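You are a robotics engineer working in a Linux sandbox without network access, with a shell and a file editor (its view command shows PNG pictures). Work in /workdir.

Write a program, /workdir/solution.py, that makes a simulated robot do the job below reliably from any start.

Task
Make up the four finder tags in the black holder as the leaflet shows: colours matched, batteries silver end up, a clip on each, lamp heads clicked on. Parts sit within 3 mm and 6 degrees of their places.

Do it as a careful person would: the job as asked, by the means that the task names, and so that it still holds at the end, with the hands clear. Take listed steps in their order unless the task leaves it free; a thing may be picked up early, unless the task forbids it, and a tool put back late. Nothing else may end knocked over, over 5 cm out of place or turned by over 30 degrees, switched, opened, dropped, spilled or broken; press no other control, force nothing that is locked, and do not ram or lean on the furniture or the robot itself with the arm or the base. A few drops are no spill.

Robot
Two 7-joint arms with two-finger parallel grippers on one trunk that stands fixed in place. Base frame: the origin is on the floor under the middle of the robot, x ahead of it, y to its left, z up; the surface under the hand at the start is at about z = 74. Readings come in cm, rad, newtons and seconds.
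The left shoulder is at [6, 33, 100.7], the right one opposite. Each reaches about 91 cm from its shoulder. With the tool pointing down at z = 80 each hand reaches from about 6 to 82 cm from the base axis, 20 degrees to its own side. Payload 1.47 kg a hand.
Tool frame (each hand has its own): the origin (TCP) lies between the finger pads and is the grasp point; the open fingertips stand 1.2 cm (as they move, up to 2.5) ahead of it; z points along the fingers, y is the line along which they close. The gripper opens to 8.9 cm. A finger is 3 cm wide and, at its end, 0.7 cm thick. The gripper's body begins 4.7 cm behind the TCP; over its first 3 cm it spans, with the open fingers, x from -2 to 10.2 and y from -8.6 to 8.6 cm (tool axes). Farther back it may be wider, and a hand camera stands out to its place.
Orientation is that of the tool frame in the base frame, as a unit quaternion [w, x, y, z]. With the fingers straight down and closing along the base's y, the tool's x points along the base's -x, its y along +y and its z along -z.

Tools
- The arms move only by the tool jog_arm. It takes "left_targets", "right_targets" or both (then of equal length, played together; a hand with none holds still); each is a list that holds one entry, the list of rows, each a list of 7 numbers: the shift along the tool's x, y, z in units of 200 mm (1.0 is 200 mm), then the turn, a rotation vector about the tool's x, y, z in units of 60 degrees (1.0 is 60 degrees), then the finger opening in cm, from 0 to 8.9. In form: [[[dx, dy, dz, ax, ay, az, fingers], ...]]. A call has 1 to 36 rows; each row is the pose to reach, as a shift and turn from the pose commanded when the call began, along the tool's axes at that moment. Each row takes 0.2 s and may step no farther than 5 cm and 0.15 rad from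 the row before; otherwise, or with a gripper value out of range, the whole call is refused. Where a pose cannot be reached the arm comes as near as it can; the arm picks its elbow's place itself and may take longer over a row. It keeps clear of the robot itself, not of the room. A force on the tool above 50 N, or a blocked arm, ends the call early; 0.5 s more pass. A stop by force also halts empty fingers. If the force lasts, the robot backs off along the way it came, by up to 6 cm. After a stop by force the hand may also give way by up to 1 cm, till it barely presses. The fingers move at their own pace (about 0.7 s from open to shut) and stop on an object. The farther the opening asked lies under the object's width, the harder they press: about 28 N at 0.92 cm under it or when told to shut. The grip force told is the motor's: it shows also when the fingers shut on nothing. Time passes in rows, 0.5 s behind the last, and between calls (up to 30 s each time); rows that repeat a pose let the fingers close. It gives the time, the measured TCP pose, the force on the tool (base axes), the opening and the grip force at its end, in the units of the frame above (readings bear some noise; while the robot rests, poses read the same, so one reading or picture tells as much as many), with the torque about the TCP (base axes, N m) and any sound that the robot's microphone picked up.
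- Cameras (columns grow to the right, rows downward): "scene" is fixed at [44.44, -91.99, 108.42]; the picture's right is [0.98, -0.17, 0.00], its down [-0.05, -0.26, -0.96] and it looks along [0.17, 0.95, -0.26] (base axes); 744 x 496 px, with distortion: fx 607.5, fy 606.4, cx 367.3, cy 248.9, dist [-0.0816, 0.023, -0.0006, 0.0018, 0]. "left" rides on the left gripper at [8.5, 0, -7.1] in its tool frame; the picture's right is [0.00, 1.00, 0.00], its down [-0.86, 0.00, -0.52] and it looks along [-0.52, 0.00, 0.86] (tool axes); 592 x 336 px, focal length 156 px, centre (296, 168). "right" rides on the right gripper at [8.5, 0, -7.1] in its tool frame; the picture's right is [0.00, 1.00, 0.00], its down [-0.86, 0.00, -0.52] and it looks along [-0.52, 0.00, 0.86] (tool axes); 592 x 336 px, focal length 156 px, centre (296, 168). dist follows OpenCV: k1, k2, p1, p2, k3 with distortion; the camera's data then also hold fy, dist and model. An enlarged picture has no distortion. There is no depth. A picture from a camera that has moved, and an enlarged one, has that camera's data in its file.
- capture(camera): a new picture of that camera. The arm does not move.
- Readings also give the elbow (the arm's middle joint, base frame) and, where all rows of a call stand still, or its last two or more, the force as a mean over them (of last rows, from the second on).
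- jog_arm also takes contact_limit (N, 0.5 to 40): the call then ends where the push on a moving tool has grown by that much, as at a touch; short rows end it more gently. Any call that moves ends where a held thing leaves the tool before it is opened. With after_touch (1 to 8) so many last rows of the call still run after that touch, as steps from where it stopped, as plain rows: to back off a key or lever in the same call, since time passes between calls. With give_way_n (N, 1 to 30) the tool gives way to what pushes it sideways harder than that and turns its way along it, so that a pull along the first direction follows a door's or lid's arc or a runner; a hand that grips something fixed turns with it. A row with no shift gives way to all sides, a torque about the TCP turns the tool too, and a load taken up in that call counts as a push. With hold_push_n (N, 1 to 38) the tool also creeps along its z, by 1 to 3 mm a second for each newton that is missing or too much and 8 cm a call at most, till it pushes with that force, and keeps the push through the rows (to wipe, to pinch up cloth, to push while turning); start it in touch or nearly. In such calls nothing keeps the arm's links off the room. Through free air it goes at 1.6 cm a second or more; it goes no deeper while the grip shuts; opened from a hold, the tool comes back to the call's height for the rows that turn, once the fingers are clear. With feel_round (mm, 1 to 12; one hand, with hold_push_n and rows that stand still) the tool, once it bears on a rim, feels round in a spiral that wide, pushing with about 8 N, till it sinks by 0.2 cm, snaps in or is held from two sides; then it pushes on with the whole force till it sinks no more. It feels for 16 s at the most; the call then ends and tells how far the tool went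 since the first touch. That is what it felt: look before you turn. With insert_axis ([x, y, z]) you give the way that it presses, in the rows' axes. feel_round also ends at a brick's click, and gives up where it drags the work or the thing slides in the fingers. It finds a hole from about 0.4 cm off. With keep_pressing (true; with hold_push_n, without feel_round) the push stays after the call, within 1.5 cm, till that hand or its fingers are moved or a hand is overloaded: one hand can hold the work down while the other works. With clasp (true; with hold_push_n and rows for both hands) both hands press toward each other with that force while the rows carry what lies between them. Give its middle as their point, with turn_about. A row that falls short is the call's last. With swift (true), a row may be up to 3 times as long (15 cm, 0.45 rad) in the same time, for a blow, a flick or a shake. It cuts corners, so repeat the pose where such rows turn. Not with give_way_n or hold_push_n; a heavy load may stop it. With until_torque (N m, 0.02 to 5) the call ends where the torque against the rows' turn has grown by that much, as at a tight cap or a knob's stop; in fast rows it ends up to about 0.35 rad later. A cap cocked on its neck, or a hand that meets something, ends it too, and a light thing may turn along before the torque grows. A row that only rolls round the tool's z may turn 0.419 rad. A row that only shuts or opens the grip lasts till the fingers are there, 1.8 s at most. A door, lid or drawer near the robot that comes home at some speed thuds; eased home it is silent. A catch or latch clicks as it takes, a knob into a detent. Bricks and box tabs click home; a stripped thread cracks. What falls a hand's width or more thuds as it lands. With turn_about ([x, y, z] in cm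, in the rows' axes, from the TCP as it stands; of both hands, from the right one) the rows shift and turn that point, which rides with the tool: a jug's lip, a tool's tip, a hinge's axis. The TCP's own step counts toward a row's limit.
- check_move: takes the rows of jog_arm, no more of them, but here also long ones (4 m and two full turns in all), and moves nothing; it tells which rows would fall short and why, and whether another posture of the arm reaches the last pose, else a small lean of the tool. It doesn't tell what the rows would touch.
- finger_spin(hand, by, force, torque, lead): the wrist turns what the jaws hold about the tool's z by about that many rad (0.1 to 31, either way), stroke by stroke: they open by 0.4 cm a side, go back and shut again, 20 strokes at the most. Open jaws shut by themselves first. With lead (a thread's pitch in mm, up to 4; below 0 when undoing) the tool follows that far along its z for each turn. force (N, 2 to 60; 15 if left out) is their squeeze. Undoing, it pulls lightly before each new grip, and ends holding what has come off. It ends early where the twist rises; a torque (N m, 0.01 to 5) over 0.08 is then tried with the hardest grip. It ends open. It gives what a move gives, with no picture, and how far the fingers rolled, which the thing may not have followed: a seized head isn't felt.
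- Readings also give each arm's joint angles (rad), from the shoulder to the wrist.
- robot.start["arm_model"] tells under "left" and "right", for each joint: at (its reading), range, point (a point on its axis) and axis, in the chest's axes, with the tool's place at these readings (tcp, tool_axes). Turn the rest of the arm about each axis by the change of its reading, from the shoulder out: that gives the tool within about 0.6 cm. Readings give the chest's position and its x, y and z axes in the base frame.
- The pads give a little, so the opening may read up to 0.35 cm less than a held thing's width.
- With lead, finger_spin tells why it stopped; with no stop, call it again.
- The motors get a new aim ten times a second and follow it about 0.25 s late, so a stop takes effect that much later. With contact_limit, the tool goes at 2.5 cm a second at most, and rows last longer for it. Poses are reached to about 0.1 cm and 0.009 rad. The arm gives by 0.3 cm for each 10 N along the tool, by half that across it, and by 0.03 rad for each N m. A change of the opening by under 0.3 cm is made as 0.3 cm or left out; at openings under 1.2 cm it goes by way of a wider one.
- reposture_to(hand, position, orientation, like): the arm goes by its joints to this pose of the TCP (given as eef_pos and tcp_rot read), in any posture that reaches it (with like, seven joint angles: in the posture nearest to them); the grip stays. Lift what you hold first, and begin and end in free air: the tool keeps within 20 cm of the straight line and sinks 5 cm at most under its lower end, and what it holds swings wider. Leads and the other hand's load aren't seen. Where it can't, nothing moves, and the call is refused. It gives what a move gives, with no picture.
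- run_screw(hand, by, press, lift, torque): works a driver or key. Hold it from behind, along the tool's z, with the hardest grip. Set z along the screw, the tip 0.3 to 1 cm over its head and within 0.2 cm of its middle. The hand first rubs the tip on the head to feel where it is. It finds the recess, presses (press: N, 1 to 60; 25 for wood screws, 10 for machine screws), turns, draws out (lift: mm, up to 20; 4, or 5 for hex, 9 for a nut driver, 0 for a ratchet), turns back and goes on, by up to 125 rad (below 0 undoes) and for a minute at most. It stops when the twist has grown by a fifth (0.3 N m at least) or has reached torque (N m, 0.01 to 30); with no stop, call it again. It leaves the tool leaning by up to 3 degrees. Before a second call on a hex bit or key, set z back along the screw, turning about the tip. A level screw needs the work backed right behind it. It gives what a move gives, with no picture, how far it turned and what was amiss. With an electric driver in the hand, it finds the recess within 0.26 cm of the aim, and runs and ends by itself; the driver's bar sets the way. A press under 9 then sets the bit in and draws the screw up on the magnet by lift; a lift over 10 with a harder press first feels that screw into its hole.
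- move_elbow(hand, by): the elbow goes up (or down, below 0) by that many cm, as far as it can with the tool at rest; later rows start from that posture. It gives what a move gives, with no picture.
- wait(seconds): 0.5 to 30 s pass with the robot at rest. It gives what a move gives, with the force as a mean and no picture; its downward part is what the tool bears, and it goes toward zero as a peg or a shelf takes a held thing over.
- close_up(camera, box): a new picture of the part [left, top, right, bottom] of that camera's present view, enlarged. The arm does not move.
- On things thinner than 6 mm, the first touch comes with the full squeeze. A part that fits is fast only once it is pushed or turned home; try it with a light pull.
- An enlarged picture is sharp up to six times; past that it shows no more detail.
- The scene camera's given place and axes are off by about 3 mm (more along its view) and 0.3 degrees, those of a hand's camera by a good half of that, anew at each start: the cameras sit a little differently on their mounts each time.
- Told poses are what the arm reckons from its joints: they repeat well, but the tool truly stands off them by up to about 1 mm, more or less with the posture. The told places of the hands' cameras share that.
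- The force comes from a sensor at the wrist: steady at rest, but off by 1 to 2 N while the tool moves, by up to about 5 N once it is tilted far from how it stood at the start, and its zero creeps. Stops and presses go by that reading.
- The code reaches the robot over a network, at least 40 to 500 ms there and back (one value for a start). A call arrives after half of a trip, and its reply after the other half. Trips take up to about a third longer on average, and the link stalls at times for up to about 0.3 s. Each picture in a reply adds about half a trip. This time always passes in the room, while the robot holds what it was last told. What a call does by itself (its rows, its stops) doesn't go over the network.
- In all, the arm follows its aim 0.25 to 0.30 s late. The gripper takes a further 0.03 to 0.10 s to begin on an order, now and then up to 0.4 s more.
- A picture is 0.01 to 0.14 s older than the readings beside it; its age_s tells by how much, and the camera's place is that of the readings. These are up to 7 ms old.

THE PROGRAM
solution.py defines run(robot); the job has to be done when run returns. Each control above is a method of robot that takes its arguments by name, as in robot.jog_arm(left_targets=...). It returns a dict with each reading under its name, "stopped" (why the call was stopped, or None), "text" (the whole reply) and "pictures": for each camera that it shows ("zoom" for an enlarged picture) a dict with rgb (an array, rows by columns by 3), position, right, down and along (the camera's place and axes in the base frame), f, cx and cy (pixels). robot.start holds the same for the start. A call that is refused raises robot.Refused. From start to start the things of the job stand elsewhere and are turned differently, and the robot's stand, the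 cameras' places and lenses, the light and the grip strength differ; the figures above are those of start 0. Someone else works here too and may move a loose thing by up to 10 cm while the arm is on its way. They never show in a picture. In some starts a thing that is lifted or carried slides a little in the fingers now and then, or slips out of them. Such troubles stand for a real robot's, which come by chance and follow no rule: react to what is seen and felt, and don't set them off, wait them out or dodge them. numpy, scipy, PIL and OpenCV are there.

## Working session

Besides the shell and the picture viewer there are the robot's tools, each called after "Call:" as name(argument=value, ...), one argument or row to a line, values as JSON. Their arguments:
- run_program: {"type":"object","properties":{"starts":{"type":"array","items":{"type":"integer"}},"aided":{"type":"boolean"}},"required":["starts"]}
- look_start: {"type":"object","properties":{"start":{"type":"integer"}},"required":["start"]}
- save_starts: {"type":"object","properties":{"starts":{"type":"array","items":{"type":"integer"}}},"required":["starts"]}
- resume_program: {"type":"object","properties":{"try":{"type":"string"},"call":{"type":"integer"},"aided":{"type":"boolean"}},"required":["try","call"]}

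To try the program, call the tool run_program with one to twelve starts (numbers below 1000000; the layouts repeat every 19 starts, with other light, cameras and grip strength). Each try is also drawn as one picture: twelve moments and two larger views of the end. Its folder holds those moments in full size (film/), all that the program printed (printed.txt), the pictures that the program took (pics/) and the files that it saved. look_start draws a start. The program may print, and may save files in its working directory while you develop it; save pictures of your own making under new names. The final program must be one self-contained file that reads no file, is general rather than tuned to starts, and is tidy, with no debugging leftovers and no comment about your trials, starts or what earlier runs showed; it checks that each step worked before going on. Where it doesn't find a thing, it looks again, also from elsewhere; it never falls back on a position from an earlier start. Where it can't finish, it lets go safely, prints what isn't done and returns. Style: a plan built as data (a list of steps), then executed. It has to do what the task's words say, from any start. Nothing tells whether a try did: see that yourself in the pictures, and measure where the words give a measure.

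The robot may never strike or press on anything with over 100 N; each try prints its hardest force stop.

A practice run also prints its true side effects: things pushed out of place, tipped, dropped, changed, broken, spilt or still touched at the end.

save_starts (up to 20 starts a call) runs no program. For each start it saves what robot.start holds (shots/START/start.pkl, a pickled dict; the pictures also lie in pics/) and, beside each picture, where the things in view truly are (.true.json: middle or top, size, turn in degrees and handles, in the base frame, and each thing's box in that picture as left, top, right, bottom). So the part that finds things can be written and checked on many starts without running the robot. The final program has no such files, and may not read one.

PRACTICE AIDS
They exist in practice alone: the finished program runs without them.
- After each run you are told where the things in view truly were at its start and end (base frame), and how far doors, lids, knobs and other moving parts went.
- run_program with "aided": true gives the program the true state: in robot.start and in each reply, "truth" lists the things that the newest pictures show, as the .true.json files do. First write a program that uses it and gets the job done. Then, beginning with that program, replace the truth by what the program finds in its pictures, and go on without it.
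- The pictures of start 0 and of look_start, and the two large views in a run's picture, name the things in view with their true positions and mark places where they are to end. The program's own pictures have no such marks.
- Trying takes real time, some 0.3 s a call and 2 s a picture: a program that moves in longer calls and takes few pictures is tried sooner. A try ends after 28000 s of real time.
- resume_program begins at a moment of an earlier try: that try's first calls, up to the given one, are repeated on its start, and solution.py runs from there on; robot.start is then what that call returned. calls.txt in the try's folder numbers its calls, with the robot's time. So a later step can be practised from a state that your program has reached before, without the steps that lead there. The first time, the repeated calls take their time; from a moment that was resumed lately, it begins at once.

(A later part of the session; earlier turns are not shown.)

```bash
cd /workdir && cat src/g_bench.py
```

```text
# ---------------------------------------------------------------- knowing the table and moving over it

SURVEY_SPOTS = ((0, 26), (-16, 26), (0, 3), (-16, 3), (-16, -20), (0, -20))
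SURVEY_SHIFTS = ((0, 0, 0), (-3, -14, 0), (-3, 14, 0), (5, 0, 0))
TALLEST = BARREL_TOP
LOOKING_DOWN = frame(-EZ) @ turn(EY * 20 * DEG)
Load = namedtuple("Load", "part at width")


def box_round(point, radius):
    return point + radius * lattice(*[(-1, 1)] * 3) * 0.8


class Bench:
    """The two arms, and what is known of the things on the table."""

    def __init__(self, robot):
        self.robot = robot
        self.arms = [Arm(robot, side) for side in ("left", "right")]
        self.arm = self.load = self.ground = None
        self.holder, self.rack = Thing("holder", HOLDER), Thing("battery rack", RACK)
        self.fixtures = [self.holder, self.rack, Thing("peg board", PEG_BOARD)]
        self.parts = [Thing(f"{colour} {kind.name}", kind.shape, colour)
                      for kind in (BARRELS, HEADS) for colour in COLOURS]
        self.parts += [Thing(kind.name, kind.shape) for kind in (BATTERIES, CLIPS) for _ in COLOURS]

    def things(self, *without):
        return [thing for thing in self.fixtures + self.parts if thing.at is not None and thing not in without]

    def terrain(self, *without):
        return Terrain(self.ground, self.things(*without))

    def lose(self, part):
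        note("lost", part.name)  #dev
        if part.at is not None:
            part.last_seen = part.middle
        part.at, part.sure, part.tag = None, False, None

    # ---- moving

    def park(self, arm):
        arm.reposture(pose((25, 0, 102) + 55 * arm.outward, frame(-EZ)))

    def rise(self):
        """Straight up, till the hand may swing about freely."""
        arm = self.arm
        lift = max(self.terrain().lift(arm.tool[None], self.carried())[0] + 6,
                   self.ground.level + 16 - apply(arm.tool, self.carried())[:, 2].min())
        if lift > 0.5:
            arm.go(shifted(arm.tool, lift * EZ), pace=4.0, loosely=True)

    def use(self, arm):
        """Only one arm is over the table at a time.  Its camera is calibrated when it first gets there."""
        if arm is self.arm:
            return
        if self.arm:
            self.rise()
            self.park(self.arm)
        self.arm = arm
        if not arm.calibrated:
            self.travel(pose(self.holder.at[:3, 3] + (-17, 0, 22) + 18 * arm.outward, LOOKING_DOWN), loosely=True)
            arm.calibrate()
            arm.tint = arm.view().tint_at(apply(self.holder.at, lattice(np.arange(-20, 4, 0.5), range(-20, 21), [0])))

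    def carried(self):
        """Points on the hand and on what it holds, in the tool's frame."""
        points = hand_points(round(max(self.arm.opening, self.arm.width), 1))
        return np.vstack([points, apply(self.load.at, self.load.part.shape.points)]) if self.load else points

    def route(self, target):
        """Poses that lead to right above the target, at the lowest safe height."""
        arm, points = self.arm, self.carried()
        joints = arm.chain.solve(np.array([arm.tool, shifted(target, 3 * EZ)]))[0]
        distance, swing = gap(arm.tool, target)[0], np.abs(joints[1] - joints[0])
        shares = np.linspace(0, 1, int(max(distance / 2.5, swing.max() / 0.15)) + 2)
        route = np.array([between(arm.tool, target, share) for share in shares])
        if swing[6] > 1.5 or swing[4] > 0.8:
            swung = arm.chain.forward(joints[0] + np.outer(shares, joints[1] - joints[0]))[0]
            route[1:-1, :3, :3] = swung[1:-1, :3, :3]
        far = np.linalg.norm((target - arm.tool)[:2, 3]) > 12
        heights = route[:, 2, 3] + np.maximum(self.terrain().lift(route, points, TALLEST if far else 0), 0)
        heights = np.max([heights, np.r_[heights[1:], 0], np.r_[0, heights[:-1]]], axis=0)
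        route[:, 2, 3] = np.minimum(np.maximum.accumulate(heights), np.maximum.accumulate(heights[::-1])[::-1])
        return route

    def travel(self, target, loosely=False):
        """Up, across and down to the target.  A long way with an empty hand is gone by the joints."""
        arm = self.arm
        joints = arm.chain.solve(shifted(target, 3 * EZ)[None])[0][0]
        awkward = abs(arm.joints[2]) > 0.5 or abs(joints[0] - arm.joints[0]) > 0.45 or abs(joints[6]) > 2.2
        pace = 2.5 if self.load else 4.0
        if self.load or not awkward or gap(arm.tool, target)[0] < 3:
            with contextlib.suppress(FellShort):
                arm.go(*self.route(target), target, pace=pace)
                return
            note("  fell short; swing")  #dev
        self.swing_over(target)
        arm.go(*self.route(target), target, pace=pace, loosely=loosely)

    def swing_over(self, target):
        """Get into the usual posture, in free air above the target."""
        self.rise()
        lift = max(self.route(target)[:, 2, 3].max() + 5 - target[2, 3],
                   self.ground.level + 16 - apply(target, self.carried())[:, 2].min())
        inward = unit((self.arm.chain.points[0] - target[:3, 3]) * (1, 1, 0))
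        for more in (0, 7, 14):
            above = np.array([shifted(target, (lift + more) * EZ + back * inward) for back in range(0, 25, 4)])
            with contextlib.suppress(self.robot.Refused):
                self.arm.reposture(above[np.isfinite(self.arm.chain.solve(above)[1]).argmax()])
                return
            note("  swing refused")  #dev

    # ---- looking

    def viewpoint(self, point, distance, slants, target=None, unlike=None):
        """An arm and its tool pose for a look at a point, from a direction unlike a given one."""
        lines = [np.sin(slant) * heading(angle) - np.cos(slant) * EZ for slant in np.array(slants) * DEG
                 for angle in (np.arange(0, 360, 30) * DEG if slant else [0])]
        others = self.things(target)
        tools, costs = [], []
        for line in lines:
            eye = point - distance * line
            cost = 2 * abs(angle_between(line, -EZ) - slants[0] * DEG)
            if target:
                hiders = in_the_way(eye, point, target.shape.radius, others)
                cost += 6 * (1 - unhidden(eye, target.points[::23], hiders).mean())
            if unlike is not None:
                cost += 8 * max(40 * DEG - angle_between(line, unlike), 0)
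            for roll, lean in itertools.product(np.arange(-90, 91, 30) * DEG, (8 * DEG, 24 * DEG)):
                rotation = frame(line, heading(roll)) @ turn(EY * lean)
                tools.append(pose(eye - rotation @ MOUNT[:3, 3], rotation))
                costs.append(cost + 0.8 * abs(roll) + 0.5 * lean)
        tools, costs = np.array(tools), np.array(costs)
        points = hand_points(WIDEST)[::3]
        costs += slant_cost(tools) + 20 * np.maximum(self.terrain().lift(tools, points), 0)
        costs += 20 * np.maximum(self.ground.level + 7.5 - tools[:, 2, 3] - 2.5 * tools[:, 2, 2], 0)
        totals = np.array([costs + arm.chain.solve(tools)[1] + 1.5 * (arm is not self.arm) for arm in self.arms])
        side, best = np.unravel_index(totals.argmin(), totals.shape)
        if totals[side, best] > 25:
            raise OutOfReach("there is no place to look from")
        return self.arms[side], tools[best]

    def look_from(self, arm, tool):
        self.use(arm)
        self.travel(tool, loosely=True)

    def look_down(self, spots, size):
        """Views from high above of the stretches of table round some spots, as far as they can be reached."""
        for spot in spots:
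            with contextlib.suppress(OutOfReach):
                self.look_from(*self.viewpoint(spot, 30, (0, 12, 24)))
                yield self.arm.view(spot + lattice([-size[0], size[0]], [-size[1], size[1]], [0]))

    def close_views(self, point, radius, target=None, slants=(25, 12, 38, 0)):
        """Two enlarged views of a place, from different sides."""
        views = []
        for _ in range(2):
            unlike = unit(point - views[0].eye) if views else None
            self.look_from(*self.viewpoint(point, 19.5, slants, target, unlike))
            views.append(self.arm.view(box_round(point, radius)))
        return views

    def inspect(self, part):
        """Look closely at how a loose part lies; returns whether it is there."""
        spot, others, views = part.middle, self.things(part), []
        with contextlib.suppress(OutOfReach):
            views = self.close_views(spot, part.shape.radius + 1.5, part)
        quality, at = pin_down(part, views, spot, self.ground.level, others)
        if views and quality < CLEAR_FIT:
            quality, at = max((quality, at), judge(part, views, part.at, ANYHOW, 0.3, others), key=lambda item: item[0])
        note("inspect", part.name, quality, at)  #dev
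        if quality > FAIR_FIT:
            part.at, part.sure = at, True
        else:
            self.lose(part)
        return part.at is not None

    def find(self, like, views, low, high):
        """Search a region for the missing parts like this one, and look closely where the views leave a doubt."""
        missing = [part for part in self.parts if part.name == like.name and part.at is None]
        ground, top = self.ground, self.holder.points
        spots = spots_of(like, views, low, high, ground.level, ground, self.things())[:6 + 2 * len(missing)]
        spots += spots_of(like, views, top.min(axis=0), top.max(axis=0), top[:, 2].max(), ground, self.things())[:3]
        doubtful = []
        for spot in spots:
            quality, at = pin_down(like, views, spot, ground.level, self.things())
            note("find", like.name, spot, quality)  #dev
            if quality > CLEAR_FIT:
                missing.pop(0).at = at
            elif quality > 0.35:
                doubtful.append((quality, at))
            if not missing:
                return
        for _, at in sorted(doubtful, key=lambda item: -item[0])[:len(missing) + 2]:
            if missing and all(np.linalg.norm(apply(at, like.shape.middle) - part.middle) > 0.8
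                               for part in self.parts if part.at is not None):
                missing[0].at = at
                if self.inspect(missing[0]):
                    missing.pop(0)
                else:
                    missing[0].last_seen = None

    def find_holder(self):
        """Find the holder roughly in the first pictures, or else in new ones from elsewhere."""
        views = [arm.first_view for arm in self.arms]
        for arm, y in zip(self.arms[::-1] * 2 + [None], (-5, 10, -30, 35, None)):
            if self.place_holder(views, (25, -55), (95, 55)):
                return
            if arm:
                arm.reposture(pose((45, y, START_LEVEL + 28), LOOKING_DOWN))
                views = [arm.view()]
                self.park(arm)
        raise Trouble("the holder is not to be seen")

    def place_holder(self, views, low, high):
        quality, at = search(self.holder, views, headings(HOLDER, np.eye(4), 4 * DEG), np.r_[low[:2], START_LEVEL],
                             np.r_[high[:2], START_LEVEL], 0.6, (1, 1, 0.3, 0.001, 0.001, 0.5), [])
        note("holder", quality, at)  #dev
        if quality > FAIR_FIT:
            self.holder.at = pose(at[:3, 3], frame(EZ, at[:3, 0]))
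        return quality > FAIR_FIT

    def survey(self, shift=(0, 0, 0)):
        """Look over the whole table; the first time, also chart it."""
        spots = apply(self.holder.at, [(x, y, 0) for x, y in SURVEY_SPOTS]) + shift
        low, high = spots.min(axis=0) - (14, 14, 0), spots.max(axis=0) + (16, 22, 0)
        views, wide = [], []
        for view in self.look_down(spots, (14, 25)):
            views.append(view)
            if not self.ground.charted and view.eye[0] > spots[:, 0].mean():
                wide.append(self.arm.view())
        if self.ground.charted:
            self.take_stock(views, low, high)
            return
        if not self.place_holder(views, low, high):
            self.holder.at = None
            raise Trouble("the holder is not where it seemed to be")
        self.ground = Ground(self.holder)
        self.find_boards(views, low, high)
        self.ground.chart(views + wide, self.things())
        self.take_stock(views, low, high)
        self.ground.chart(views + wide, self.things())

    def take_stock(self, views, low, high):
        """Keep what still lies as known in these views, and search a region for the rest."""
        self.find_boards(views, low, high)
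        for part in self.gone(views):
            self.lose(part)
        self.find_racked_batteries(views)
        for part in {part.name: part for part in self.parts if part.at is None}.values():
            self.find(part, views, low, high)

    def find_boards(self, views, low, high):
        """The battery rack and the peg board, unless they are seen to stand where they did."""
        spread, level = (1, 1, 0.05, 0.002, 0.002, 0.5), self.ground.level
        for board in self.fixtures[1:]:
            known = self.things(board)
            if board.at is None or judge(board, views, board.at, spread, 0.2, known)[0] < FAIR_FIT:
                quality, at = search(board, views, headings(board.shape, np.eye(4), 5 * DEG)[:36],
                                     np.r_[low[:2], level], np.r_[high[:2], level], 0.5, spread, known, tries=3)
                note(board.name, quality, at)  #dev
                board.at = at if quality > (FAIR_FIT if board.at is None else CLEAR_FIT) else board.at

    def find_racked_batteries(self, views):
        batteries = [part for part in self.parts if part.shape is BATTERY]
        for y in ROW_PLACES if self.rack.at is not None else ():
            place = self.rack.at @ pose((0, y, RACK_FLOOR))
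            missing = [part for part in batteries if part.at is None]
            if missing and all(part.at is None or shape_gap(BATTERY, part.at, place)[0] > 1 for part in batteries):
                flipped = place @ pose(BATTERY_TOP * EZ, turn(EX * np.pi))
                quality, at = best_fit(missing[0], views, (place, flipped), (0.1, 0.1, 0.05, 0.04, 0.04, 1), 0.15,
                                       self.things())
                note("racked", quality, at)  #dev
                missing[0].at = at if quality > 0.4 else None

    def gone(self, views):
        """The loose parts in whose places the views show something else."""
        gone = []
        for part in self.parts:
            if part.at is not None and not part.tag:
                near = [view for view in views if view.scale(part.middle) > 6]
                paints, count = agreement(part, part.at, near, self.things(part))
                if count > 12 and paints < 0.3: note("  weak", part.name, paints, count)  #dev
                if count > 22 and paints < (0.1 if part.colour else -0.25):
                    gone.append(part)
        return gone

    def review(self):
        """Check in a wide view that the loose parts round the hand still lie where they did."""
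        gone = self.gone([self.arm.view()])
        for part in gone:
            self.lose(part)
        if gone:
            raise Trouble(f"the {gone[0].name} has been moved")

    def find_lost(self):
        """Look for the parts that have gone, first round where they were and then everywhere."""
        for part in self.parts:
            if part.at is None and part.last_seen is not None:
                spot, part.last_seen = np.r_[part.last_seen[:2], self.ground.level], None
                views = list(self.look_down(spot + lattice([-3], [-7, 7], [0]), (15, 22)))
                self.take_stock(views, spot - (15, 20, 0), spot + (15, 20, 0))
                if part.at is None:
                    self.survey()
```

```bash
cd /workdir && cat src/h_hands.py
```

```text
# ---------------------------------------------------------------- taking and fitting parts

HOVER, SQUEEZE = 4.5, 0.95
FIRM_PUSH = 30
SEATED = (0.15, 0.15, 0.06, 0.03, 0.03, 0.15)
PECKS = ((0, 0), (0, 0), (1, 0), (-1, 0), (0, 1), (0, -1), (2, 0), (-2, 0),
         (1, 1), (-1, -1), (1, -1), (-1, 1), (3, 0), (-3, 0), (2, 1), (-2, -1), (2, -1), (-2, 1), (0, 2), (0, -2))


class Hands(Bench):
    """What the hands do with a part."""

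    def fitted(self, kind, colour):
        return next((part for part in self.parts if part.shape is kind.shape and part.tag == colour), None)

    def seat(self, kind, colour):
        """The thing that takes a part, and the part's final pose in that thing's frame."""
        if kind is BARRELS:
            return self.holder, pose((0, HOLE_PLACES[colour], HOLE_FLOOR))
        barrel = self.fitted(BARRELS, colour)
        if kind is CLIPS:
            return barrel, pose(BARREL_SHOULDER * EZ, turn(EZ * np.pi))
        return barrel, pose((BARREL_FLOOR if kind is BATTERIES else BARREL_SHOULDER + RING_HEIGHT) * EZ)

    def release_pose(self, kind, colour):
        """Where a part is let go; a battery slides the last stretch down its barrel."""
        base, place = self.seat(kind, colour)
        return base.at @ (pose((BARREL_TOP - kind.mouth) * EZ) if kind is BATTERIES else place)

    def terrain_round(self, part, at, *without):
        """The terrain for a hand on a part at a pose; it stays outside what a clip or head slips over."""
        inner = [other for other in self.parts if other.tag and other.at is not None and other.shape is not CLIP
                 and part.shape in (CLIP, HEAD) and np.linalg.norm((other.at - at)[:2, 3]) < 0.8]
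        return self.terrain(part, *inner, *without)

    def arm_costs(self):
        return {arm: 0.5 * (arm is not self.arm) for arm in self.arms}

    def options(self, part, *without, breadth=4000, terrain=None):
        return pick_options(part, terrain or self.terrain_round(part, part.at, *without), self.arm_costs(), breadth)

    # ---- taking

    def track(self, part, tool):
        """Check a part's pose from where the hand is; returns the tool pose that goes with it."""
        view = self.arm.view(box_round(part.middle, part.shape.radius + 0.6))
        at, support, count = fit([part.shape], [view], part.at, (0.3, 0.3, 0.06, 0.025, 0.025, 0.2), 0.2, self.things(part))
        note("track", part.name, support, count, apply(at, part.shape.middle) - part.middle, gap(at, part.at)[1] / DEG)  #dev
        if support < 0.4 or not same_pose(part.shape, at, part.at, 0.6, 12 * DEG):
            part.doubted = True
            raise Trouble(f"the {part.name} does not lie as it did")
        moved = at @ inverse(part.at) @ tool
        part.at = at
        return shifted(moved, max(tool[2, 3] - 0.03 - moved[2, 3], 0) * EZ)

    def pick(self, move):
        arm, part, width = move.arm, move.part, move.grip.width
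        self.use(arm)
        arm.width = width + move.slack
        self.travel(shifted(move.tool, HOVER * EZ))
        self.review()
        tool = self.track(part, move.tool)
        arm.go(shifted(tool, (HOVER - 0.5) * EZ))
        arm.follow(arm.line([shifted(tool, 0.6 * EZ)], 0.5) + arm.line_from(shifted(tool, 0.6 * EZ), [tool], 0.2),
                   contact_limit=6)
        if gap(arm.tool, tool)[0] > 0.3:
            part.doubted = True
            raise Trouble(f"the fingers met something beside the {part.name}")
        tool = self.track(part, tool)
        aside = (tool[:3, 3] - arm.tool[:3, 3]) @ tool[:3, 1]
        if abs(aside) > 0.06:
            arm.go(shifted(arm.tool, aside * tool[:3, 1]), pace=0.3)
        arm.set_fingers(width - SQUEEZE)
        held = inverse(arm.tool) @ part.at
        held = shifted(held, (apply(move.grip.part, part.shape.middle) - apply(held, part.shape.middle))[1] * EY)
        self.load, part.at, part.sure = Load(part, held, width), None, False
        if not width - 0.6 < arm.opening < width + 0.3:
            part.doubted = True
            self.let_go()
            raise Trouble(f"the fingers did not close on the {part.name} as they should")
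        self.measure_load()

    def holds(self):
        return self.arm.opening > self.load.width - 0.6

    def load_box(self):
        part, at, _ = self.load
        return box_round(apply(self.arm.tool @ at, part.shape.middle), part.shape.radius + 0.5)

    def measure_load(self, view=None, thorough=False):
        """Find how the held part sits in the fingers now; returns whether it was seen well."""
        part, at, width = self.load
        if not self.holds():
            raise Trouble(f"the {part.name} has slipped out of the fingers")
        view = view or self.arm.view(self.load_box())
        found = fit_held(part.shape, view, at, self.things(), thorough)
        note("load", part.name, found.support, found.count, apply(found.at, part.shape.middle) - apply(at, part.shape.middle), turn_vector(found.at[:3, :3] @ at[:3, :3].T) / DEG, held_truth(view, part, found.at))  #dev
        if found.support > 0.45:
            self.load = Load(part, found.at, width)
        return found.support > 0.45

    def let_go(self):
        """Open the fingers a little and go straight up."""
        arm, (part, at, width) = self.arm, self.load
        part.at, self.load = arm.tool @ at, None
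        arm.set_fingers(max(width, arm.opening) + 0.8)
        arm.go(shifted(arm.tool, 1.5 * EZ), shifted(arm.tool, 5.5 * EZ), pace=1.2, loosely=True)

    # ---- putting aside

    def free_places(self, part, rests=None, height=0.05):
        """Poses in which to let a part go over a free stretch of the table; its first two rests are the handy ones."""
        ground = self.ground
        room = ground.room(self.things(part))[::10, ::10]
        spots = ground.corner + np.dstack([*np.meshgrid(*map(np.arange, room.shape[::-1])), 0 * room])
        scores = np.minimum(room, 6) - 0.04 * np.linalg.norm(spots - apply(self.holder.at, (-18, 0, 0)), axis=2)
        handy = [at for rest in rests or RESTS[part.shape][:2] for at in headings(part.shape, rest, 30 * DEG)
                 if at[0, 2] >= 0.45 * np.hypot(*at[:2, 2]) - 1e-6
                 and (part.shape is not CLIP or abs(at[2, 2]) < 0.99 or at[0, 0] < 0.1)]
        places = []
        for _ in range(3):
            spot = spots[np.unravel_index(scores.argmax(), scores.shape)]
            scores[np.linalg.norm(spots - spot, axis=2) < 9] = -9
            places += [spun(part.shape, shifted(at, spot + height * EZ), 30) for at in handy]
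        return np.concatenate(places)

    def put_aside(self, goals):
        """Put the held part down at one of the goals, or else just as it hangs from the hand.

        It is let go a little above the table if the fingers are in the way.
        """
        arm, (part, at, width), terrain = self.arm, self.load, self.terrain()
        hanging = self.free_places(part, [resting(part.shape, at[2, :3])])
        for places, raised in itertools.product((goals, hanging), (0, 0.3, 0.8, 1.6)):
            cost, index = best_setting(arm, at, width, places + pose(raised * EZ) - np.eye(4), terrain)
            if np.isfinite(cost):
                break
        else:
            raise Trouble(f"there is no way to put the {part.name} down")
        self.travel(shifted(places[index] @ inverse(at), (2.5 + raised) * EZ))
        self.measure_load(thorough=True)
        tool = places[index] @ inverse(self.load.at)
        lowest = apply(tool, hand_points(round(arm.opening, 1)))[:, 2].min()
        tool = shifted(tool, max(self.ground.level + 0.2 - lowest, 0) * EZ)
        arm.go(shifted(tool, 1.2 * EZ), pace=1.0)
        arm.follow(arm.line([tool], 0.15), contact_limit=4)
        part.asides += 1
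        part.doubted = True
        self.let_go()

    def push(self, move):
        """Slide a part that the fingers can't get round into the open."""
        arm, part = move.arm, move.part
        self.use(arm)
        arm.width = 0
        self.travel(shifted(move.tool, HOVER * EZ))
        self.review()
        part.asides += 1
        part.sure, part.doubted = False, True
        arm.follow(arm.line([move.tool], 0.3), contact_limit=4)
        if gap(arm.tool, move.tool)[0] < 0.5:
            arm.nudge(move.shift, 0.25, contact_limit=5)
            part.at = shifted(part.at, (arm.tool - move.tool)[:3, 3] * (1, 1, 0) - 0.5 * unit(move.shift))
            arm.nudge(-0.6 * unit(move.shift))
        arm.go(shifted(arm.tool, 6 * EZ), pace=1.2, loosely=True)

    # ---- fitting

    def stand_off(self, tool, base, mouth):
        """A tool pose near the given one that shows the base clearly, and the held part against the bare table."""
        part, at, width = self.load
        back = unit(np.cross(tool[:3, 1], EZ))
        poses = np.array([shifted(tool, up * EZ + away * back + side * tool[:3, 1])
                          for up, away, side in itertools.product((0, 3), (5, 0, -3, -6, -9), (0, -5, 5))])
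        poses[:, 2, 3] += np.maximum(self.terrain().lift(poses, self.carried()), 0)
        costs = self.arm.chain.solve(poses)[1] + 0.1 * np.linalg.norm(poses[:, :3, 3] - tool[:3, 3], axis=1)
        for k, at_tool in enumerate(poses):
            eye, load = (at_tool @ self.arm.mount)[:3, 3], Thing("load", part.shape, at=at_tool @ at)
            hand = Thing("hand", hand_shape(round(width, 1)), at=at_tool)
            edges = apply(base.at, base.shape.edges(apply(inverse(base.at), eye))[0])
            edges = edges[np.linalg.norm(edges - mouth, axis=1) < 4.5]
            costs[k] += 6 * (1 - unhidden(eye, edges, [hand, load] + in_the_way(eye, mouth, 3, self.things(base))).mean())
            rays = load.points[::17] - eye
            behind = eye + rays * ((self.ground.level - eye[2]) / np.minimum(rays[:, 2:], -0.1))
            bare = self.ground.bare[self.ground.cells(behind)] & unhidden(eye, behind, [self.holder])
            costs[k] += 2.5 * (1 - bare.mean())
        note("  stand off", poses[costs.argmin()][:3, 3] - tool[:3, 3], costs.min())  #dev
        return poses[costs.argmin()]

    def measure_base(self, base, view, least):
        """Find where the holder or a barrel stands, as this camera sees it from here; returns whether it does."""
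        part, at, _ = self.load
        others = self.things(base) + [Thing("load", part.shape, at=view.tool @ at)]
        found = fit_closely(base, view, SEATED[:3] + (0.002, 0.002, 0.003) if base is self.holder else SEATED, others)
        note("base", base.name, found.support, found.count, apply(found.at, base.shape.middle) - base.middle, found.at[:2, 2] / DEG)  #dev
        if found.support < least or found.count < 25:
            return False
        base.at = found.at if base is self.holder else self.upright(found.at)
        return True

    def upright(self, at):
        """A barrel's pose, turned about its axis so that it faces as the holder does."""
        return pose(at[:3, 3], frame(at[:3, 2], self.holder.at[:3, 0]))

    def best_spin(self, kind, colour, inertia):
        """How a held part is best turned about its axis when it is fitted."""
        part, at, width = self.load
        goal = self.release_pose(kind, colour)
        goals = spun(kind.shape, goal)
        cost, index = best_setting(self.arm, at, width, goals, self.terrain_round(part, goal), inertia)
        note("  setting", cost, index)  #dev
        if not np.isfinite(cost):
            raise Trouble(f"the {part.name} can't be fitted as it is held")
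        return inverse(goal) @ goals[index]

    def insert(self, kind, colour):
        """Bring the held part over its seat, feel it in and let go."""
        arm, part, base = self.arm, self.load.part, self.seat(kind, colour)[0]
        goal = self.release_pose(kind, colour) @ self.best_spin(kind, colour, 0.1)
        mouth, clear = apply(goal, kind.mouth * EZ), kind.mouth + kind.overhang + 1
        self.travel(self.stand_off(shifted(goal @ inverse(self.load.at), clear * EZ), base, mouth))
        if not self.measure_load(thorough=True):
            raise Trouble(f"it is not clear how the {part.name} is held")
        if not self.measure_base(base, arm.view(box_round(mouth - 1.5 * EZ, 4.5 if kind is BARRELS else 3.2)), 0.45):
            base.doubted = True
            raise Trouble(f"the {base.name} is not where it was")
        spin = self.best_spin(kind, colour, 1.5)
        goal = self.release_pose(kind, colour) @ spin
        tool = goal @ inverse(self.load.at)
        self.travel(shifted(tool, clear * goal[:3, 2]))
        if arm.follow(arm.line([shifted(tool, (kind.mouth + 0.4) * goal[:3, 2])], 0.2), contact_limit=4):
            arm.nudge(0.4 * goal[:3, 2])
        arm.snapped = False
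        if not any(self.peck(kind, colour, spin, offset) for offset in PECKS):
            raise Trouble(f"the {part.name} did not go in")
        part.tag = colour
        self.let_go()
        part.clicked = kind is HEADS and arm.snapped

    def peck(self, kind, colour, spin, offset):
        """Aim anew from just over the seat, and try it lightly; returns whether the part went in.

        offset is a trial shift along and across the line of sight, in units of the part's play.
        """
        arm, part = self.arm, self.load.part
        mouth = apply(self.release_pose(kind, colour), kind.mouth * EZ)
        view = arm.view(np.vstack([self.load_box(), box_round(mouth - EZ, 2.5)]))
        if not self.measure_load(view):
            raise Trouble(f"it is not clear how the {part.name} is held")
        self.measure_base(self.seat(kind, colour)[0], view, 0.6)
        goal = self.release_pose(kind, colour) @ spin
        axes = frame(goal[:3, 2], mouth - view.eye)
        axis, tool = axes[:, 2], shifted(goal @ inverse(self.load.at), kind.play * axes[:, :2] @ offset)

        def short():
            return (arm.tool - tool)[:3, 3] @ axis

        arm.align(shifted(tool, max(short(), kind.mouth + 0.3) * axis), axis)
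        note("  start error", offset, (arm.tool - tool)[:3, 3] @ axes, gap(arm.tool, tool)[1] / DEG)  #dev
        beyond = 0 if kind is BATTERIES else 0.35
        arm.nudge(-(short() + beyond) * axis, 0.1, contact_limit=kind.touch)
        note("  short", (arm.tool - tool)[:3, 3] @ axes)  #dev
        if 0.3 < short() < kind.mouth - 0.45:
            arm.nudge(-(short() + beyond) * axis, 0.1, contact_limit=10)
            note("  short after push", (arm.tool - tool)[:3, 3] @ axes)  #dev
        if not self.holds():
            raise Trouble(f"the {part.name} has slipped out of the fingers")
        if short() < (0.35 if kind is HEADS else 0.45):
            return True
        arm.nudge(max(kind.mouth + 0.35 - short(), 0.3) * axis, 0.2)
        return False

    def press_pose(self, head):
        """An arm, and the tool pose at which its shut fingertips touch the top of a head."""
        top, tools, costs = apply(head.at, HEAD_TOP * EZ), [], []
        for angle, lean in itertools.product(np.arange(0, 360, 30) * DEG, np.array([0, 12, -12, 24, -24, 36]) * DEG):
            rotation = frame(-EZ, heading(angle)) @ turn(EY * lean)
            lower_edge = -np.sign(round(rotation[2, 0], 3))
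            tools.append(pose(top - rotation @ (lower_edge, 0, tip_reach(0)), rotation))
            costs.append(8 * abs(lean))
        tools = np.array(tools)
        raised = tools + pose(EZ) - np.eye(4)
        costs += self.terrain().cost(raised, hand_points(0))
        totals = np.array([costs + arm.chain.solve(raised)[1] + 1.5 * (arm is not self.arm) for arm in self.arms])
        side, best = np.unravel_index(totals.argmin(), totals.shape)
        if not np.isfinite(totals[side, best]):
            raise OutOfReach(f"the {head.name} can't be pressed from above")
        return self.arms[side], tools[best]

    def click(self, head):
        """Press a head from above with the shut fingertips, ever harder till it snaps home."""
        arm, touching = self.press_pose(head)
        self.use(arm)
        arm.width, arm.snapped = 0, False
        self.travel(shifted(touching, EZ))
        unloaded = arm.force[2]
        arm.nudge(-1.8 * EZ, 0.15, contact_limit=3)
        for _ in range(20):
            head.clicked = arm.snapped or arm.force[2] - unloaded > FIRM_PUSH
            height = arm.tool[2, 3] - touching[2, 3]
            if head.clicked or height < -0.8:
                break
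            arm.follow([shifted(touching, (height - 0.35) * EZ)] * 2)
        note("  pressed down", arm.snapped, arm.force, (arm.tool - touching)[:3, 3], touching)  #dev
        arm.go(shifted(arm.tool, 6 * EZ), pace=1.0, loosely=True)

    def twist(self, clip):
        """By how much a clip at this pose is turned from having its tail over the colour patch."""
        tail = -clip[:3, 0] @ self.holder.at[:3, :3]
        return np.arctan2(tail[1], tail[0])

    def straighten(self, clip):
        """Turn a fitted clip round its barrel's neck, or the whole tag once its head is on."""
        part = self.fitted(HEADS, clip.tag) or clip
        moves = [move for move in self.options(part) if move.grip.part[2, 2] < -0.6 and not move.grip.rough]
        if not moves:
            raise OutOfReach("a clip can't be straightened")
        self.pick(moves[0])
        arm = self.arm
        held = arm.tool @ self.load.at
        twist = self.twist(held if part is clip else clip.at)
        arm.follow(arm.line([turned_about(arm.aim, held[:3, 3], -twist * EZ)], 0.3), contact_limit=15)
        self.let_go()
```

```bash
cd /workdir && cat src/i_job.py; cat dev/devhooks.py; cat build.py
```

```text
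# ---------------------------------------------------------------- the job

EASY, HARD, DEAREST = 5.0, 9.0, 22.0
MOST_TWIST = 3.5 * DEG
MOST_ASIDES, ROUNDS = 7, 24
Step = namedtuple("Step", "action kind colour patient", defaults=(None, None, True))


class Later(Exception):
    """A step is best left till others have made room."""


class Hopeless(Exception):
    """Trying a step again will not help."""


class Job(Hands):
    """The steps of the job.  An action does the next thing that its step needs, and tells whether it is done."""

    # ---- choosing what to take, and how

    def loose(self, kind, colour):
        """The parts that would do for a tag; the table is searched till there is one."""
        for shift in SURVEY_SHIFTS + (None,):
            parts = [part for part in self.parts if part.shape is kind.shape and part.at is not None
                     and not part.tag and part.colour in (None, colour)]
            if parts:
                return parts
            if shift:
                self.survey(shift)
        raise Hopeless(f"no {kind.name} for the {colour} tag is to be seen")

    def choose(self, kind, colour, patient):
        """The next move for a step, and whether it fits the part or only puts one aside."""
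        goal = self.release_pose(kind, colour)
        parts = sorted(self.loose(kind, colour), key=lambda part: gap(part.at, goal)[0] - 100 * part.sure)
        best, options = None, {}
        for part in parts:
            options[part] = self.options(part, breadth=900 if patient else 4000)
            best = self.fitting(part, options[part], goal, best.cost if best else DEAREST) or best
            if best and best.cost < EASY:
                return best, True
        note("  not easy", best and best.cost, [len(o) and round(float(o[0].cost), 1) for o in options.values()])  #dev
        if patient:
            raise Later()
        aside = None
        for part in parts:
            limit = aside.cost if aside else best.cost - 4 if best else DEAREST
            move = self.aside(part, options[part], limit, anyhow=not best)
            if move and (not best or self.cost_after(move, goal) < best.cost - 2):
                aside = move
        cost = (aside or best).cost if aside or best else DEAREST
        if cost > HARD:
            aside = self.clear_round(parts, goal, cost - 3) or self.push_free(parts, cost - HARD) or aside
        if not (aside or best):
            for part in parts:
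                part.doubted = True
            raise Trouble(f"there is no way to take a {kind.name} for the {colour} tag")
        return (aside, False) if aside else (best, True)

    def fitting(self, part, options, goal, limit):
        """The best move by which a part is fitted straight away."""
        exact = [move for move in options if not move.grip.rough]
        return best_move(exact, spun(part.shape, goal), self.terrain_round(part, goal), limit)

    def aside(self, part, options, limit, anyhow=False):
        """The best move that lays a part down handily.

        If anyhow, it may also be let go early, turned only part of the way, or just taken to where there is room.
        """
        if not options or part.asides >= MOST_ASIDES:
            return None
        ways = [(None, 0.05, 0)]
        if anyhow:
            ways += [(None, 0.8, 3), ([resting(part.shape, -part.at[2, :3])], 0.05, 6 + 3 * part.asides)]
            ways += [(RESTS[CLIP][:5], height, 4 + 3 * height) for height in (0.8, 1.6) if part.shape is CLIP]
        best = None
        for rests, height, extra in ways:
            move = best_move(options, self.free_places(part, rests, height), self.terrain(part), limit - extra)
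            if move:
                best, limit = move, move.cost + extra
        return best

    def cost_after(self, move, goal):
        """What it will cost to bring a part to its goal once a move has put it aside."""
        part = move.part
        index = best_setting(move.arm, move.grip.part, move.grip.width, move.goals, self.terrain(part))[1]
        laid = Thing(part.name, part.shape, part.colour, move.goals[index])
        then = self.fitting(part, self.options(laid, part), goal, DEAREST)
        return then.cost if then else DEAREST

    def neighbours(self, point, radius):
        """The loose parts round a point, the nearest first."""
        distances = {part: np.linalg.norm((part.middle - point)[:2]) for part in self.parts
                     if part.at is not None and not part.tag and part.shape is not BATTERY}
        return sorted((part for part in distances if distances[part] < radius), key=distances.get)

    def clear_round(self, parts, goal, limit):
        """A move that takes away a loose part, if one of these could then be had for less than limit."""
        for part in parts:
            near = [other for other in self.neighbours(part.middle, 8) if other is not part]
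            freed = self.options(part, *near) if near else []
            if self.fitting(part, freed, goal, limit) or self.aside(part, freed, limit):
                for other in near:
                    move = self.aside(other, self.options(other), limit)
                    if move:
                        return move
        return None

    def push_free(self, parts, limit):
        """A push that brings one of these parts into the open, if it costs less than limit."""
        pushes = [best_push(part, self.things(part), self.ground, self.arm_costs())
                  for part in parts if part.asides < MOST_ASIDES]
        return min((push for push in pushes if push and push.cost < limit), key=lambda push: push.cost, default=None)

    def clear_hole(self, colour, patient):
        """A move that takes away a clip or a head which a tag in this hole would box in."""
        tags = {other: Thing("tag", TAG_ROOM, at=self.holder.at @ pose(HOLE_PLACES[other] * EY))
                for other in COLOURS if other == colour or self.fitted(BARRELS, other)}
        barrels = [part for part in self.parts if part.shape is BARREL]
        for part in self.neighbours(tags[colour].middle, 8):
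            if part.shape is not BARREL:
                terrain = Terrain(self.ground, self.things(part, *barrels) + list(tags.values()))
                later = self.aside(part, self.options(part, terrain=terrain), DEAREST)
                cost = later.cost if later else DEAREST
                note("  near the hole", part.name, cost)  #dev
                move = self.aside(part, self.options(part), cost - 1.5) if cost > EASY else None
                if move:
                    return move
                if not later and patient:
                    raise Later()
        return None

    # ---- checking

    def verify(self, part, view=None):
        """See that a fitted part sits as it should, and mend what can be mended in place."""
        kind, colour = KINDS[part.shape], part.tag
        base, place = self.seat(kind, colour)
        part.at = home = base.at @ place
        part.sure, others = False, self.things(part)

        def is_home(quality, at):
            off = apply(at, part.shape.middle) - part.middle
            note("verify", part.name, quality, off, self.twist(at) / DEG if kind is CLIPS else "")  #dev
            return quality > 0.42 and np.hypot(*off[:2]) < 0.45 and abs(off[2]) < (0.9 if kind is BATTERIES else 0.45)

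        def is_twisted(at):
            return kind is CLIPS and abs(self.twist(at)) > MOST_TWIST * (1.3 if self.fitted(HEADS, colour) else 1)

        spread = (0.15, 0.15, 0.2, 0.03, 0.03, 0.2)
        turns = [pose(rotation=turn(EZ * angle * DEG)) for angle in (range(-36, 37, 12) if kind is CLIPS else [0])]
        view = view or self.arm.view(box_round(part.middle, part.shape.radius + 1))
        quality, at = best_fit(part, [view], [home @ turned for turned in turns], spread, 0.2, others)
        if not is_home(quality, at) or is_twisted(at):
            views = self.close_views(part.middle, part.shape.radius + 2, part, slants=(40, 30, 50, 15))
            starts = [shifted(home @ turned, up * EZ) for turned in turns for up in np.arange(0, kind.mouth + 0.8, 0.35)]
            quality, at = best_fit(part, views, starts, spread, 0.2, others)
            if not is_home(quality, at):
                fault = f"the {kind.name} does not sit in the {colour} tag"
                if any(other.clicked for other in self.parts if other.tag == colour):
                    raise Hopeless(fault)
                for other in self.parts:
                    if other is part or (kind is BARRELS and other.tag == colour):
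                        self.lose(other)
                if quality > FAIR_FIT:
                    part.at, part.sure = at, True
                raise Trouble(fault)
        part.at = self.upright(at) if kind is BARRELS else at
        part.sure = part.clicked if kind is HEADS else not is_twisted(at)
        if not part.sure:
            part.mends += 1
            if part.mends > 4:
                raise Hopeless(f"the {kind.name} of the {colour} tag can't be set right")
            (self.click if kind is HEADS else self.straighten)(part)

    # ---- after trouble

    def recover(self):
        """Free the hand, and learn how things lie now."""
        if self.load:
            self.free_hand()
        if self.holder.doubted:
            self.holder.doubted = self.ground.charted = False
            self.survey()
        for part in self.parts:
            doubted, part.doubted = part.doubted and part.at is not None, False
            if doubted and part.tag:
                self.verify(part)
            elif doubted:
                self.inspect(part)
        self.find_lost()

    def free_hand(self):
        arm, (part, at, width) = self.arm, self.load
        arm.follow([arm.tool] * 2)
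        if part.tag:
            self.let_go()
        elif self.holds():
            arm.go(shifted(arm.tool, 3 * EZ), pace=0.5, loosely=True)
            self.put_aside(self.free_places(part))
        else:
            fell, kind, self.load = arm.tool @ at, KINDS[part.shape], None
            arm.set_fingers(width + 0.8)
            arm.go(shifted(arm.tool, 4 * EZ), loosely=True)
            part.last_seen = fell[:3, 3]
            for colour in [part.colour] if part.colour else COLOURS:
                if self.ready(kind, colour) and not self.fitted(kind, colour) \
                        and np.linalg.norm((fell - self.release_pose(kind, colour))[:2, 3]) < 1.5:
                    part.tag = colour
                    self.verify(part)

    # ---- the actions

    def look_round(self, step):
        if self.holder.at is None:
            self.arm = None
            for arm in self.arms:
                self.park(arm)
            self.find_holder()
            self.ground = Ground(self.holder)
        self.survey()
        return True

    def ready(self, kind, colour):
        """Whether a tag is ready for a part: a head shuts it for good, so all else must be there first."""
        before = {BARREL: [], HEAD: [BARRELS, BATTERIES, CLIPS]}.get(kind.shape, [BARRELS])
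        return self.holder.at is not None and all(self.fitted(other, colour) for other in before)

    def fit(self, step):
        kind, colour = step.kind, step.colour
        if not self.ready(kind, colour):
            raise Hopeless(f"the {colour} tag is not ready for its {kind.name}")
        part = self.fitted(kind, colour)
        if part:
            self.verify(part)
            return part.sure
        move = self.clear_hole(colour, step.patient) if kind is BARRELS else None
        move, fits = (move, False) if move else self.choose(kind, colour, step.patient)
        if move.part.shape is CLIP and not move.part.sure:
            self.inspect(move.part)
            return False
        if isinstance(move, Push):
            note("PUSH", colour, move.part.name, move.arm.side, move.cost, move.tool, move.shift)  #dev
            self.push(move)
            return False
        note("MOVE", colour, move.part.name, move.arm.side, "fit" if fits else "aside", move.cost, move.tool, "lean", np.degrees(np.arctan2(move.grip.part[0, 2], -move.grip.part[2, 2])), move.slack, "spin", np.degrees(np.arcsin(move.grip.part[1, 0])))  #dev
        self.pick(move)
        if fits:
            self.insert(kind, colour)
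        else:
            self.put_aside(move.goals)
        return False

    def check(self, step):
        """Look at a tag that should be made up as far as a kind of part, and make good what it lacks."""
        kinds = list(KINDS.values())
        kinds = kinds[:kinds.index(step.kind) + 1]
        for kind in kinds:
            if not self.fitted(kind, step.colour):
                self.fit(Step(Job.fit, kind, step.colour, patient=False))
                return False
        shown = [self.fitted(kind, step.colour) for kind in kinds[-2:]]
        clip = self.fitted(CLIPS, step.colour)
        self.look_from(*self.viewpoint(clip.middle, 19.5, (40, 30, 50, 15), clip))
        view = self.arm.view(np.vstack([box_round(part.middle, part.shape.radius + 0.5) for part in shown]))
        for part in shown:
            self.verify(part, view)
            if not part.sure:
                return False
        return True

    def carry_out(self, step):
        troubles = []
        for _ in range(ROUNDS):
            try:
                self.recover()
                if step.action(self, step):
                    return
            except (Later, Hopeless):
                raise
            except Exception as trouble:
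                note("TROUBLE", trouble, "" if isinstance(trouble, Trouble) else "BUG " + traceback.format_exc())  #dev
                troubles.append(str(trouble)[:100])
                if troubles.count(troubles[-1]) > 4:
                    raise Hopeless(troubles[-1]) from trouble
                print(f"{troubles[-1]}; trying again")
        raise Hopeless("a step went wrong too often")

    def withdraw(self):
        """Put down what is still held, and take the hands away from the work."""
            if self.load:
                self.free_hand()
        with contextlib.suppress(Trouble, self.robot.Refused):
            if self.load:
                self.arm.nudge(-30 * EZ, 0.5, contact_limit=4)
                self.let_go()
            if self.arm:
                self.rise()
                self.look_from(*self.viewpoint(self.holder.middle, 38, (25, 12, 38)))

    def report(self):
        lacking = [f"{kind.name} of the {colour} tag" for colour in COLOURS for kind in KINDS.values()
                   if not (self.fitted(kind, colour) and self.fitted(kind, colour).sure)]
        print("Not done: " + ", ".join(lacking) if lacking else "All four tags are made up.")


PLAN = ([Step(Job.look_round)]
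        + [Step(Job.fit, kind, colour) for kind in (BARRELS, BATTERIES, CLIPS) for colour in COLOURS]
        + [Step(Job.check, CLIPS, colour) for colour in COLOURS]
        + [Step(Job.fit, HEADS, colour) for colour in COLOURS]
        + [Step(Job.check, HEADS, colour) for colour in COLOURS])


def execute(job, plan):
    """Carry out the steps in order; one that is put off goes behind the others of its stage."""
    steps = list(plan)
    while steps:
        step = steps.pop(0)
        try:
            job.carry_out(step)
        except Later:
            stage = sum(other.action is step.action and other.kind is step.kind for other in steps)
            steps.insert(stage, step._replace(patient=False))
        except Hopeless as reason:
            note("HOPELESS", reason)  #dev
            print(reason)


def run(robot):
    job = Job(robot)
    DEV['job'] = job  #dev
    try:
        execute(job, PLAN)
    finally:
        job.withdraw()
        job.report()


# ---------------------------------------------------------------- development hooks
import pickle, time, os, traceback
DEV = dict(n=0, calls=0, t0=time.time(), truth=None, live=False)
def fmt(a):
    if isinstance(a, np.ndarray):
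        if a.shape == (4, 4): return fmt(a[:3, 3]) + 'z' + fmt(a[:3, 2]) + 'x' + fmt(a[:3, 0])
        return '[' + ' '.join('%.3f' % v if abs(v) < 10 else '%.2f' % v for v in a.ravel()) + ']'
    if isinstance(a, (float, np.floating)): return '%.3f' % a
    return str(a)
def note(*a):
    line = ' '.join(fmt(x) for x in a)
    if line.startswith(('TROUBLE', 'HOPELESS')): DEV['troubles'] = DEV.get('troubles', 0) + (1 if line[0] == 'T' else 10)
    if DEV['live']:
        with open('log.txt', 'a') as f: print(line, file=f)
    elif DEV.get('echo', True): print(line)
def keep(view, picture, arm):
    view.number = DEV['n']; DEV['n'] += 1
    if DEV['live']:
        pickle.dump(dict(picture=picture, mount=arm.mount, opening=arm.opening, tint=arm.tint, side=arm.side, truth=DEV['truth'], state=state()), open('v%03d.pkl' % view.number, 'wb'))
        note('   view', view.number, 'f', int(view.focal))
def state():
    j = DEV.get('job')
    return j and dict(at=[t.at for t in j.fixtures + j.parts], tag=[t.tag for t in j.fixtures + j.parts], extra=[{k: v for k, v in t.__dict__.items() if k not in ('shape', 'at', 'tag')} for t in j.fixtures + j.parts], load=j.load and (j.parts.index(j.load.part), j.load.at, j.load.width))
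def restore(robot, n):
    """A job in the state it had at view n of the resumed try."""
    job = Job(robot); DEV['job'] = job; run = '/workdir/runs/' + RESUME
    for k in range(n + 1):
        d = pickle.load(open('%s/v%03d.pkl' % (run, k), 'rb')); arm = job.arms[d['side'] == 'right']
        arm.mount, arm.tint = d['mount'], d['tint']; arm.calibrated = not np.allclose(arm.mount, MOUNT)
    st = d['state']; job.arm = arm
    for t, at, tag in zip(job.fixtures + job.parts, st['at'], st['tag']): t.at, t.tag = at, tag
    for t, ex in zip(job.fixtures + job.parts, st.get('extra', ())): t.__dict__.update(ex)
    for a in job.arms: a.read(robot.now); a.width = a.opening
    if st['load']: job.load = Load(job.parts[st['load'][0]], *st['load'][1:]); arm.width = job.load.width - SQUEEZE
    job.ground = Ground(job.holder)
    if os.path.exists(run + '/ground.npz'): job.ground.__dict__.update(np.load(run + '/ground.npz')); job.ground.charted = True; keep_ground(job.ground)
    return job
def keep_ground(g):
    if DEV['live']: np.savez_compressed('ground.npz', top=g.top, bare=g.bare, clutter=g.clutter, corner=g.corner)
def held_truth(view, part, at):
    w = view.tool @ at; p = part.shape.points @ w[:3, :3].T + w[:3, 3]; c = apply(w, part.shape.middle)
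    ts = [t for t in DEV['truth'] or () if t['name'].endswith(KINDS[part.shape].name)]
    if not ts: return ''
    t = min(ts, key=lambda t: np.linalg.norm(t['centre'] - c))
    return 'true-est(tool) ' + fmt((t['centre'] - c) @ view.tool[:3, :3]) + ' tilt %s vs %.1f' % (t['tilt'], np.degrees(np.arccos(np.clip(w[2, 2], -1, 1))))
class Guard(BaseException): pass
class Logged:
    def __init__(s, robot):
        s.robot = robot; s.start = robot.start; s.Refused = robot.Refused; DEV['live'] = True; DEV['truth'] = robot.start.get('truth')
        pickle.dump(robot.start, open('start.pkl', 'wb'))
    @classmethod
    def resumed(cls, robot, run):
        s = cls(robot); s.now = robot.start; s.start = pickle.load(open('/workdir/runs/%s/start.pkl' % run, 'rb')); pickle.dump(s.start, open('start.pkl', 'wb')); return s
    def __getattr__(s, name):
        def call(**kw):
            DEV['calls'] += 1
            if DEV['calls'] == 1150 or (DEV.get('troubles', 0) > 9 and not DEV.get('cut')): DEV['cut'] = True; raise Guard()
            r = getattr(s.robot, name)(**kw)
            if r.get('truth'): DEV['truth'] = r['truth']
            if name not in ('capture', 'close_up', 'check_move'):
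                h = kw.get('hand') or ('left' if 'left_targets' in kw else 'right')
                rows = kw.get(h + '_targets', [[]])[0]
                extra = [l for l in r['text'].split('\n') if not l.startswith(('left_', 'right_', 'chest', 'time', 'truth', 'left joints', 'right joints'))]
                note('   #%d' % DEV['calls'], name[:3], h[0], len(rows), {k: v for k, v in kw.items() if k not in ('hand', 'position', 'orientation', 'like') and 'targets' not in k} or '', 't', r['time'], r[h + '_eef_pos'], 'w', r[h + '_opening'], 'g', r[h + '_grip_force'], 'F', r[h + '_contact_force'], 'q', np.round(r[h + '_joint angles'], 2).tolist(), r['stopped'] or '', ' | '.join(extra)[:300])
            return r
        return call
_run = run
def run(robot):
    try: _run(Logged.resumed(robot, globals()['RESUME']) if 'RESUME' in globals() else Logged(robot))
    except Guard: print('cut by the dev guard')
    finally: note('real seconds', time.time() - DEV['t0'], 'cpu', time.process_time())
"""python build.py [final | dev | path/to/experiment.py]"""
import glob,sys
def source(dev=True,extra=None):
    s=''.join(open(f).read() for f in sorted(glob.glob('/workdir/src/*.py')))
    if extra: s+='\n\n'+open(extra).read()
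    if not dev: return ''.join(l for l in s.splitlines(True) if not l.rstrip().endswith('#dev'))
    if 'def run(' not in s: s+='\nrun=None\n'
    return s+open('/workdir/dev/devhooks.py').read()
if __name__=='__main__':
    m=sys.argv[1] if len(sys.argv)>1 else 'dev'
    s=source(m!='final',m if m.endswith('.py') else None); compile(s,'solution.py','exec')
    open('/workdir/solution.py','w').write(s); print(m,len(s.splitlines()),'lines')
```

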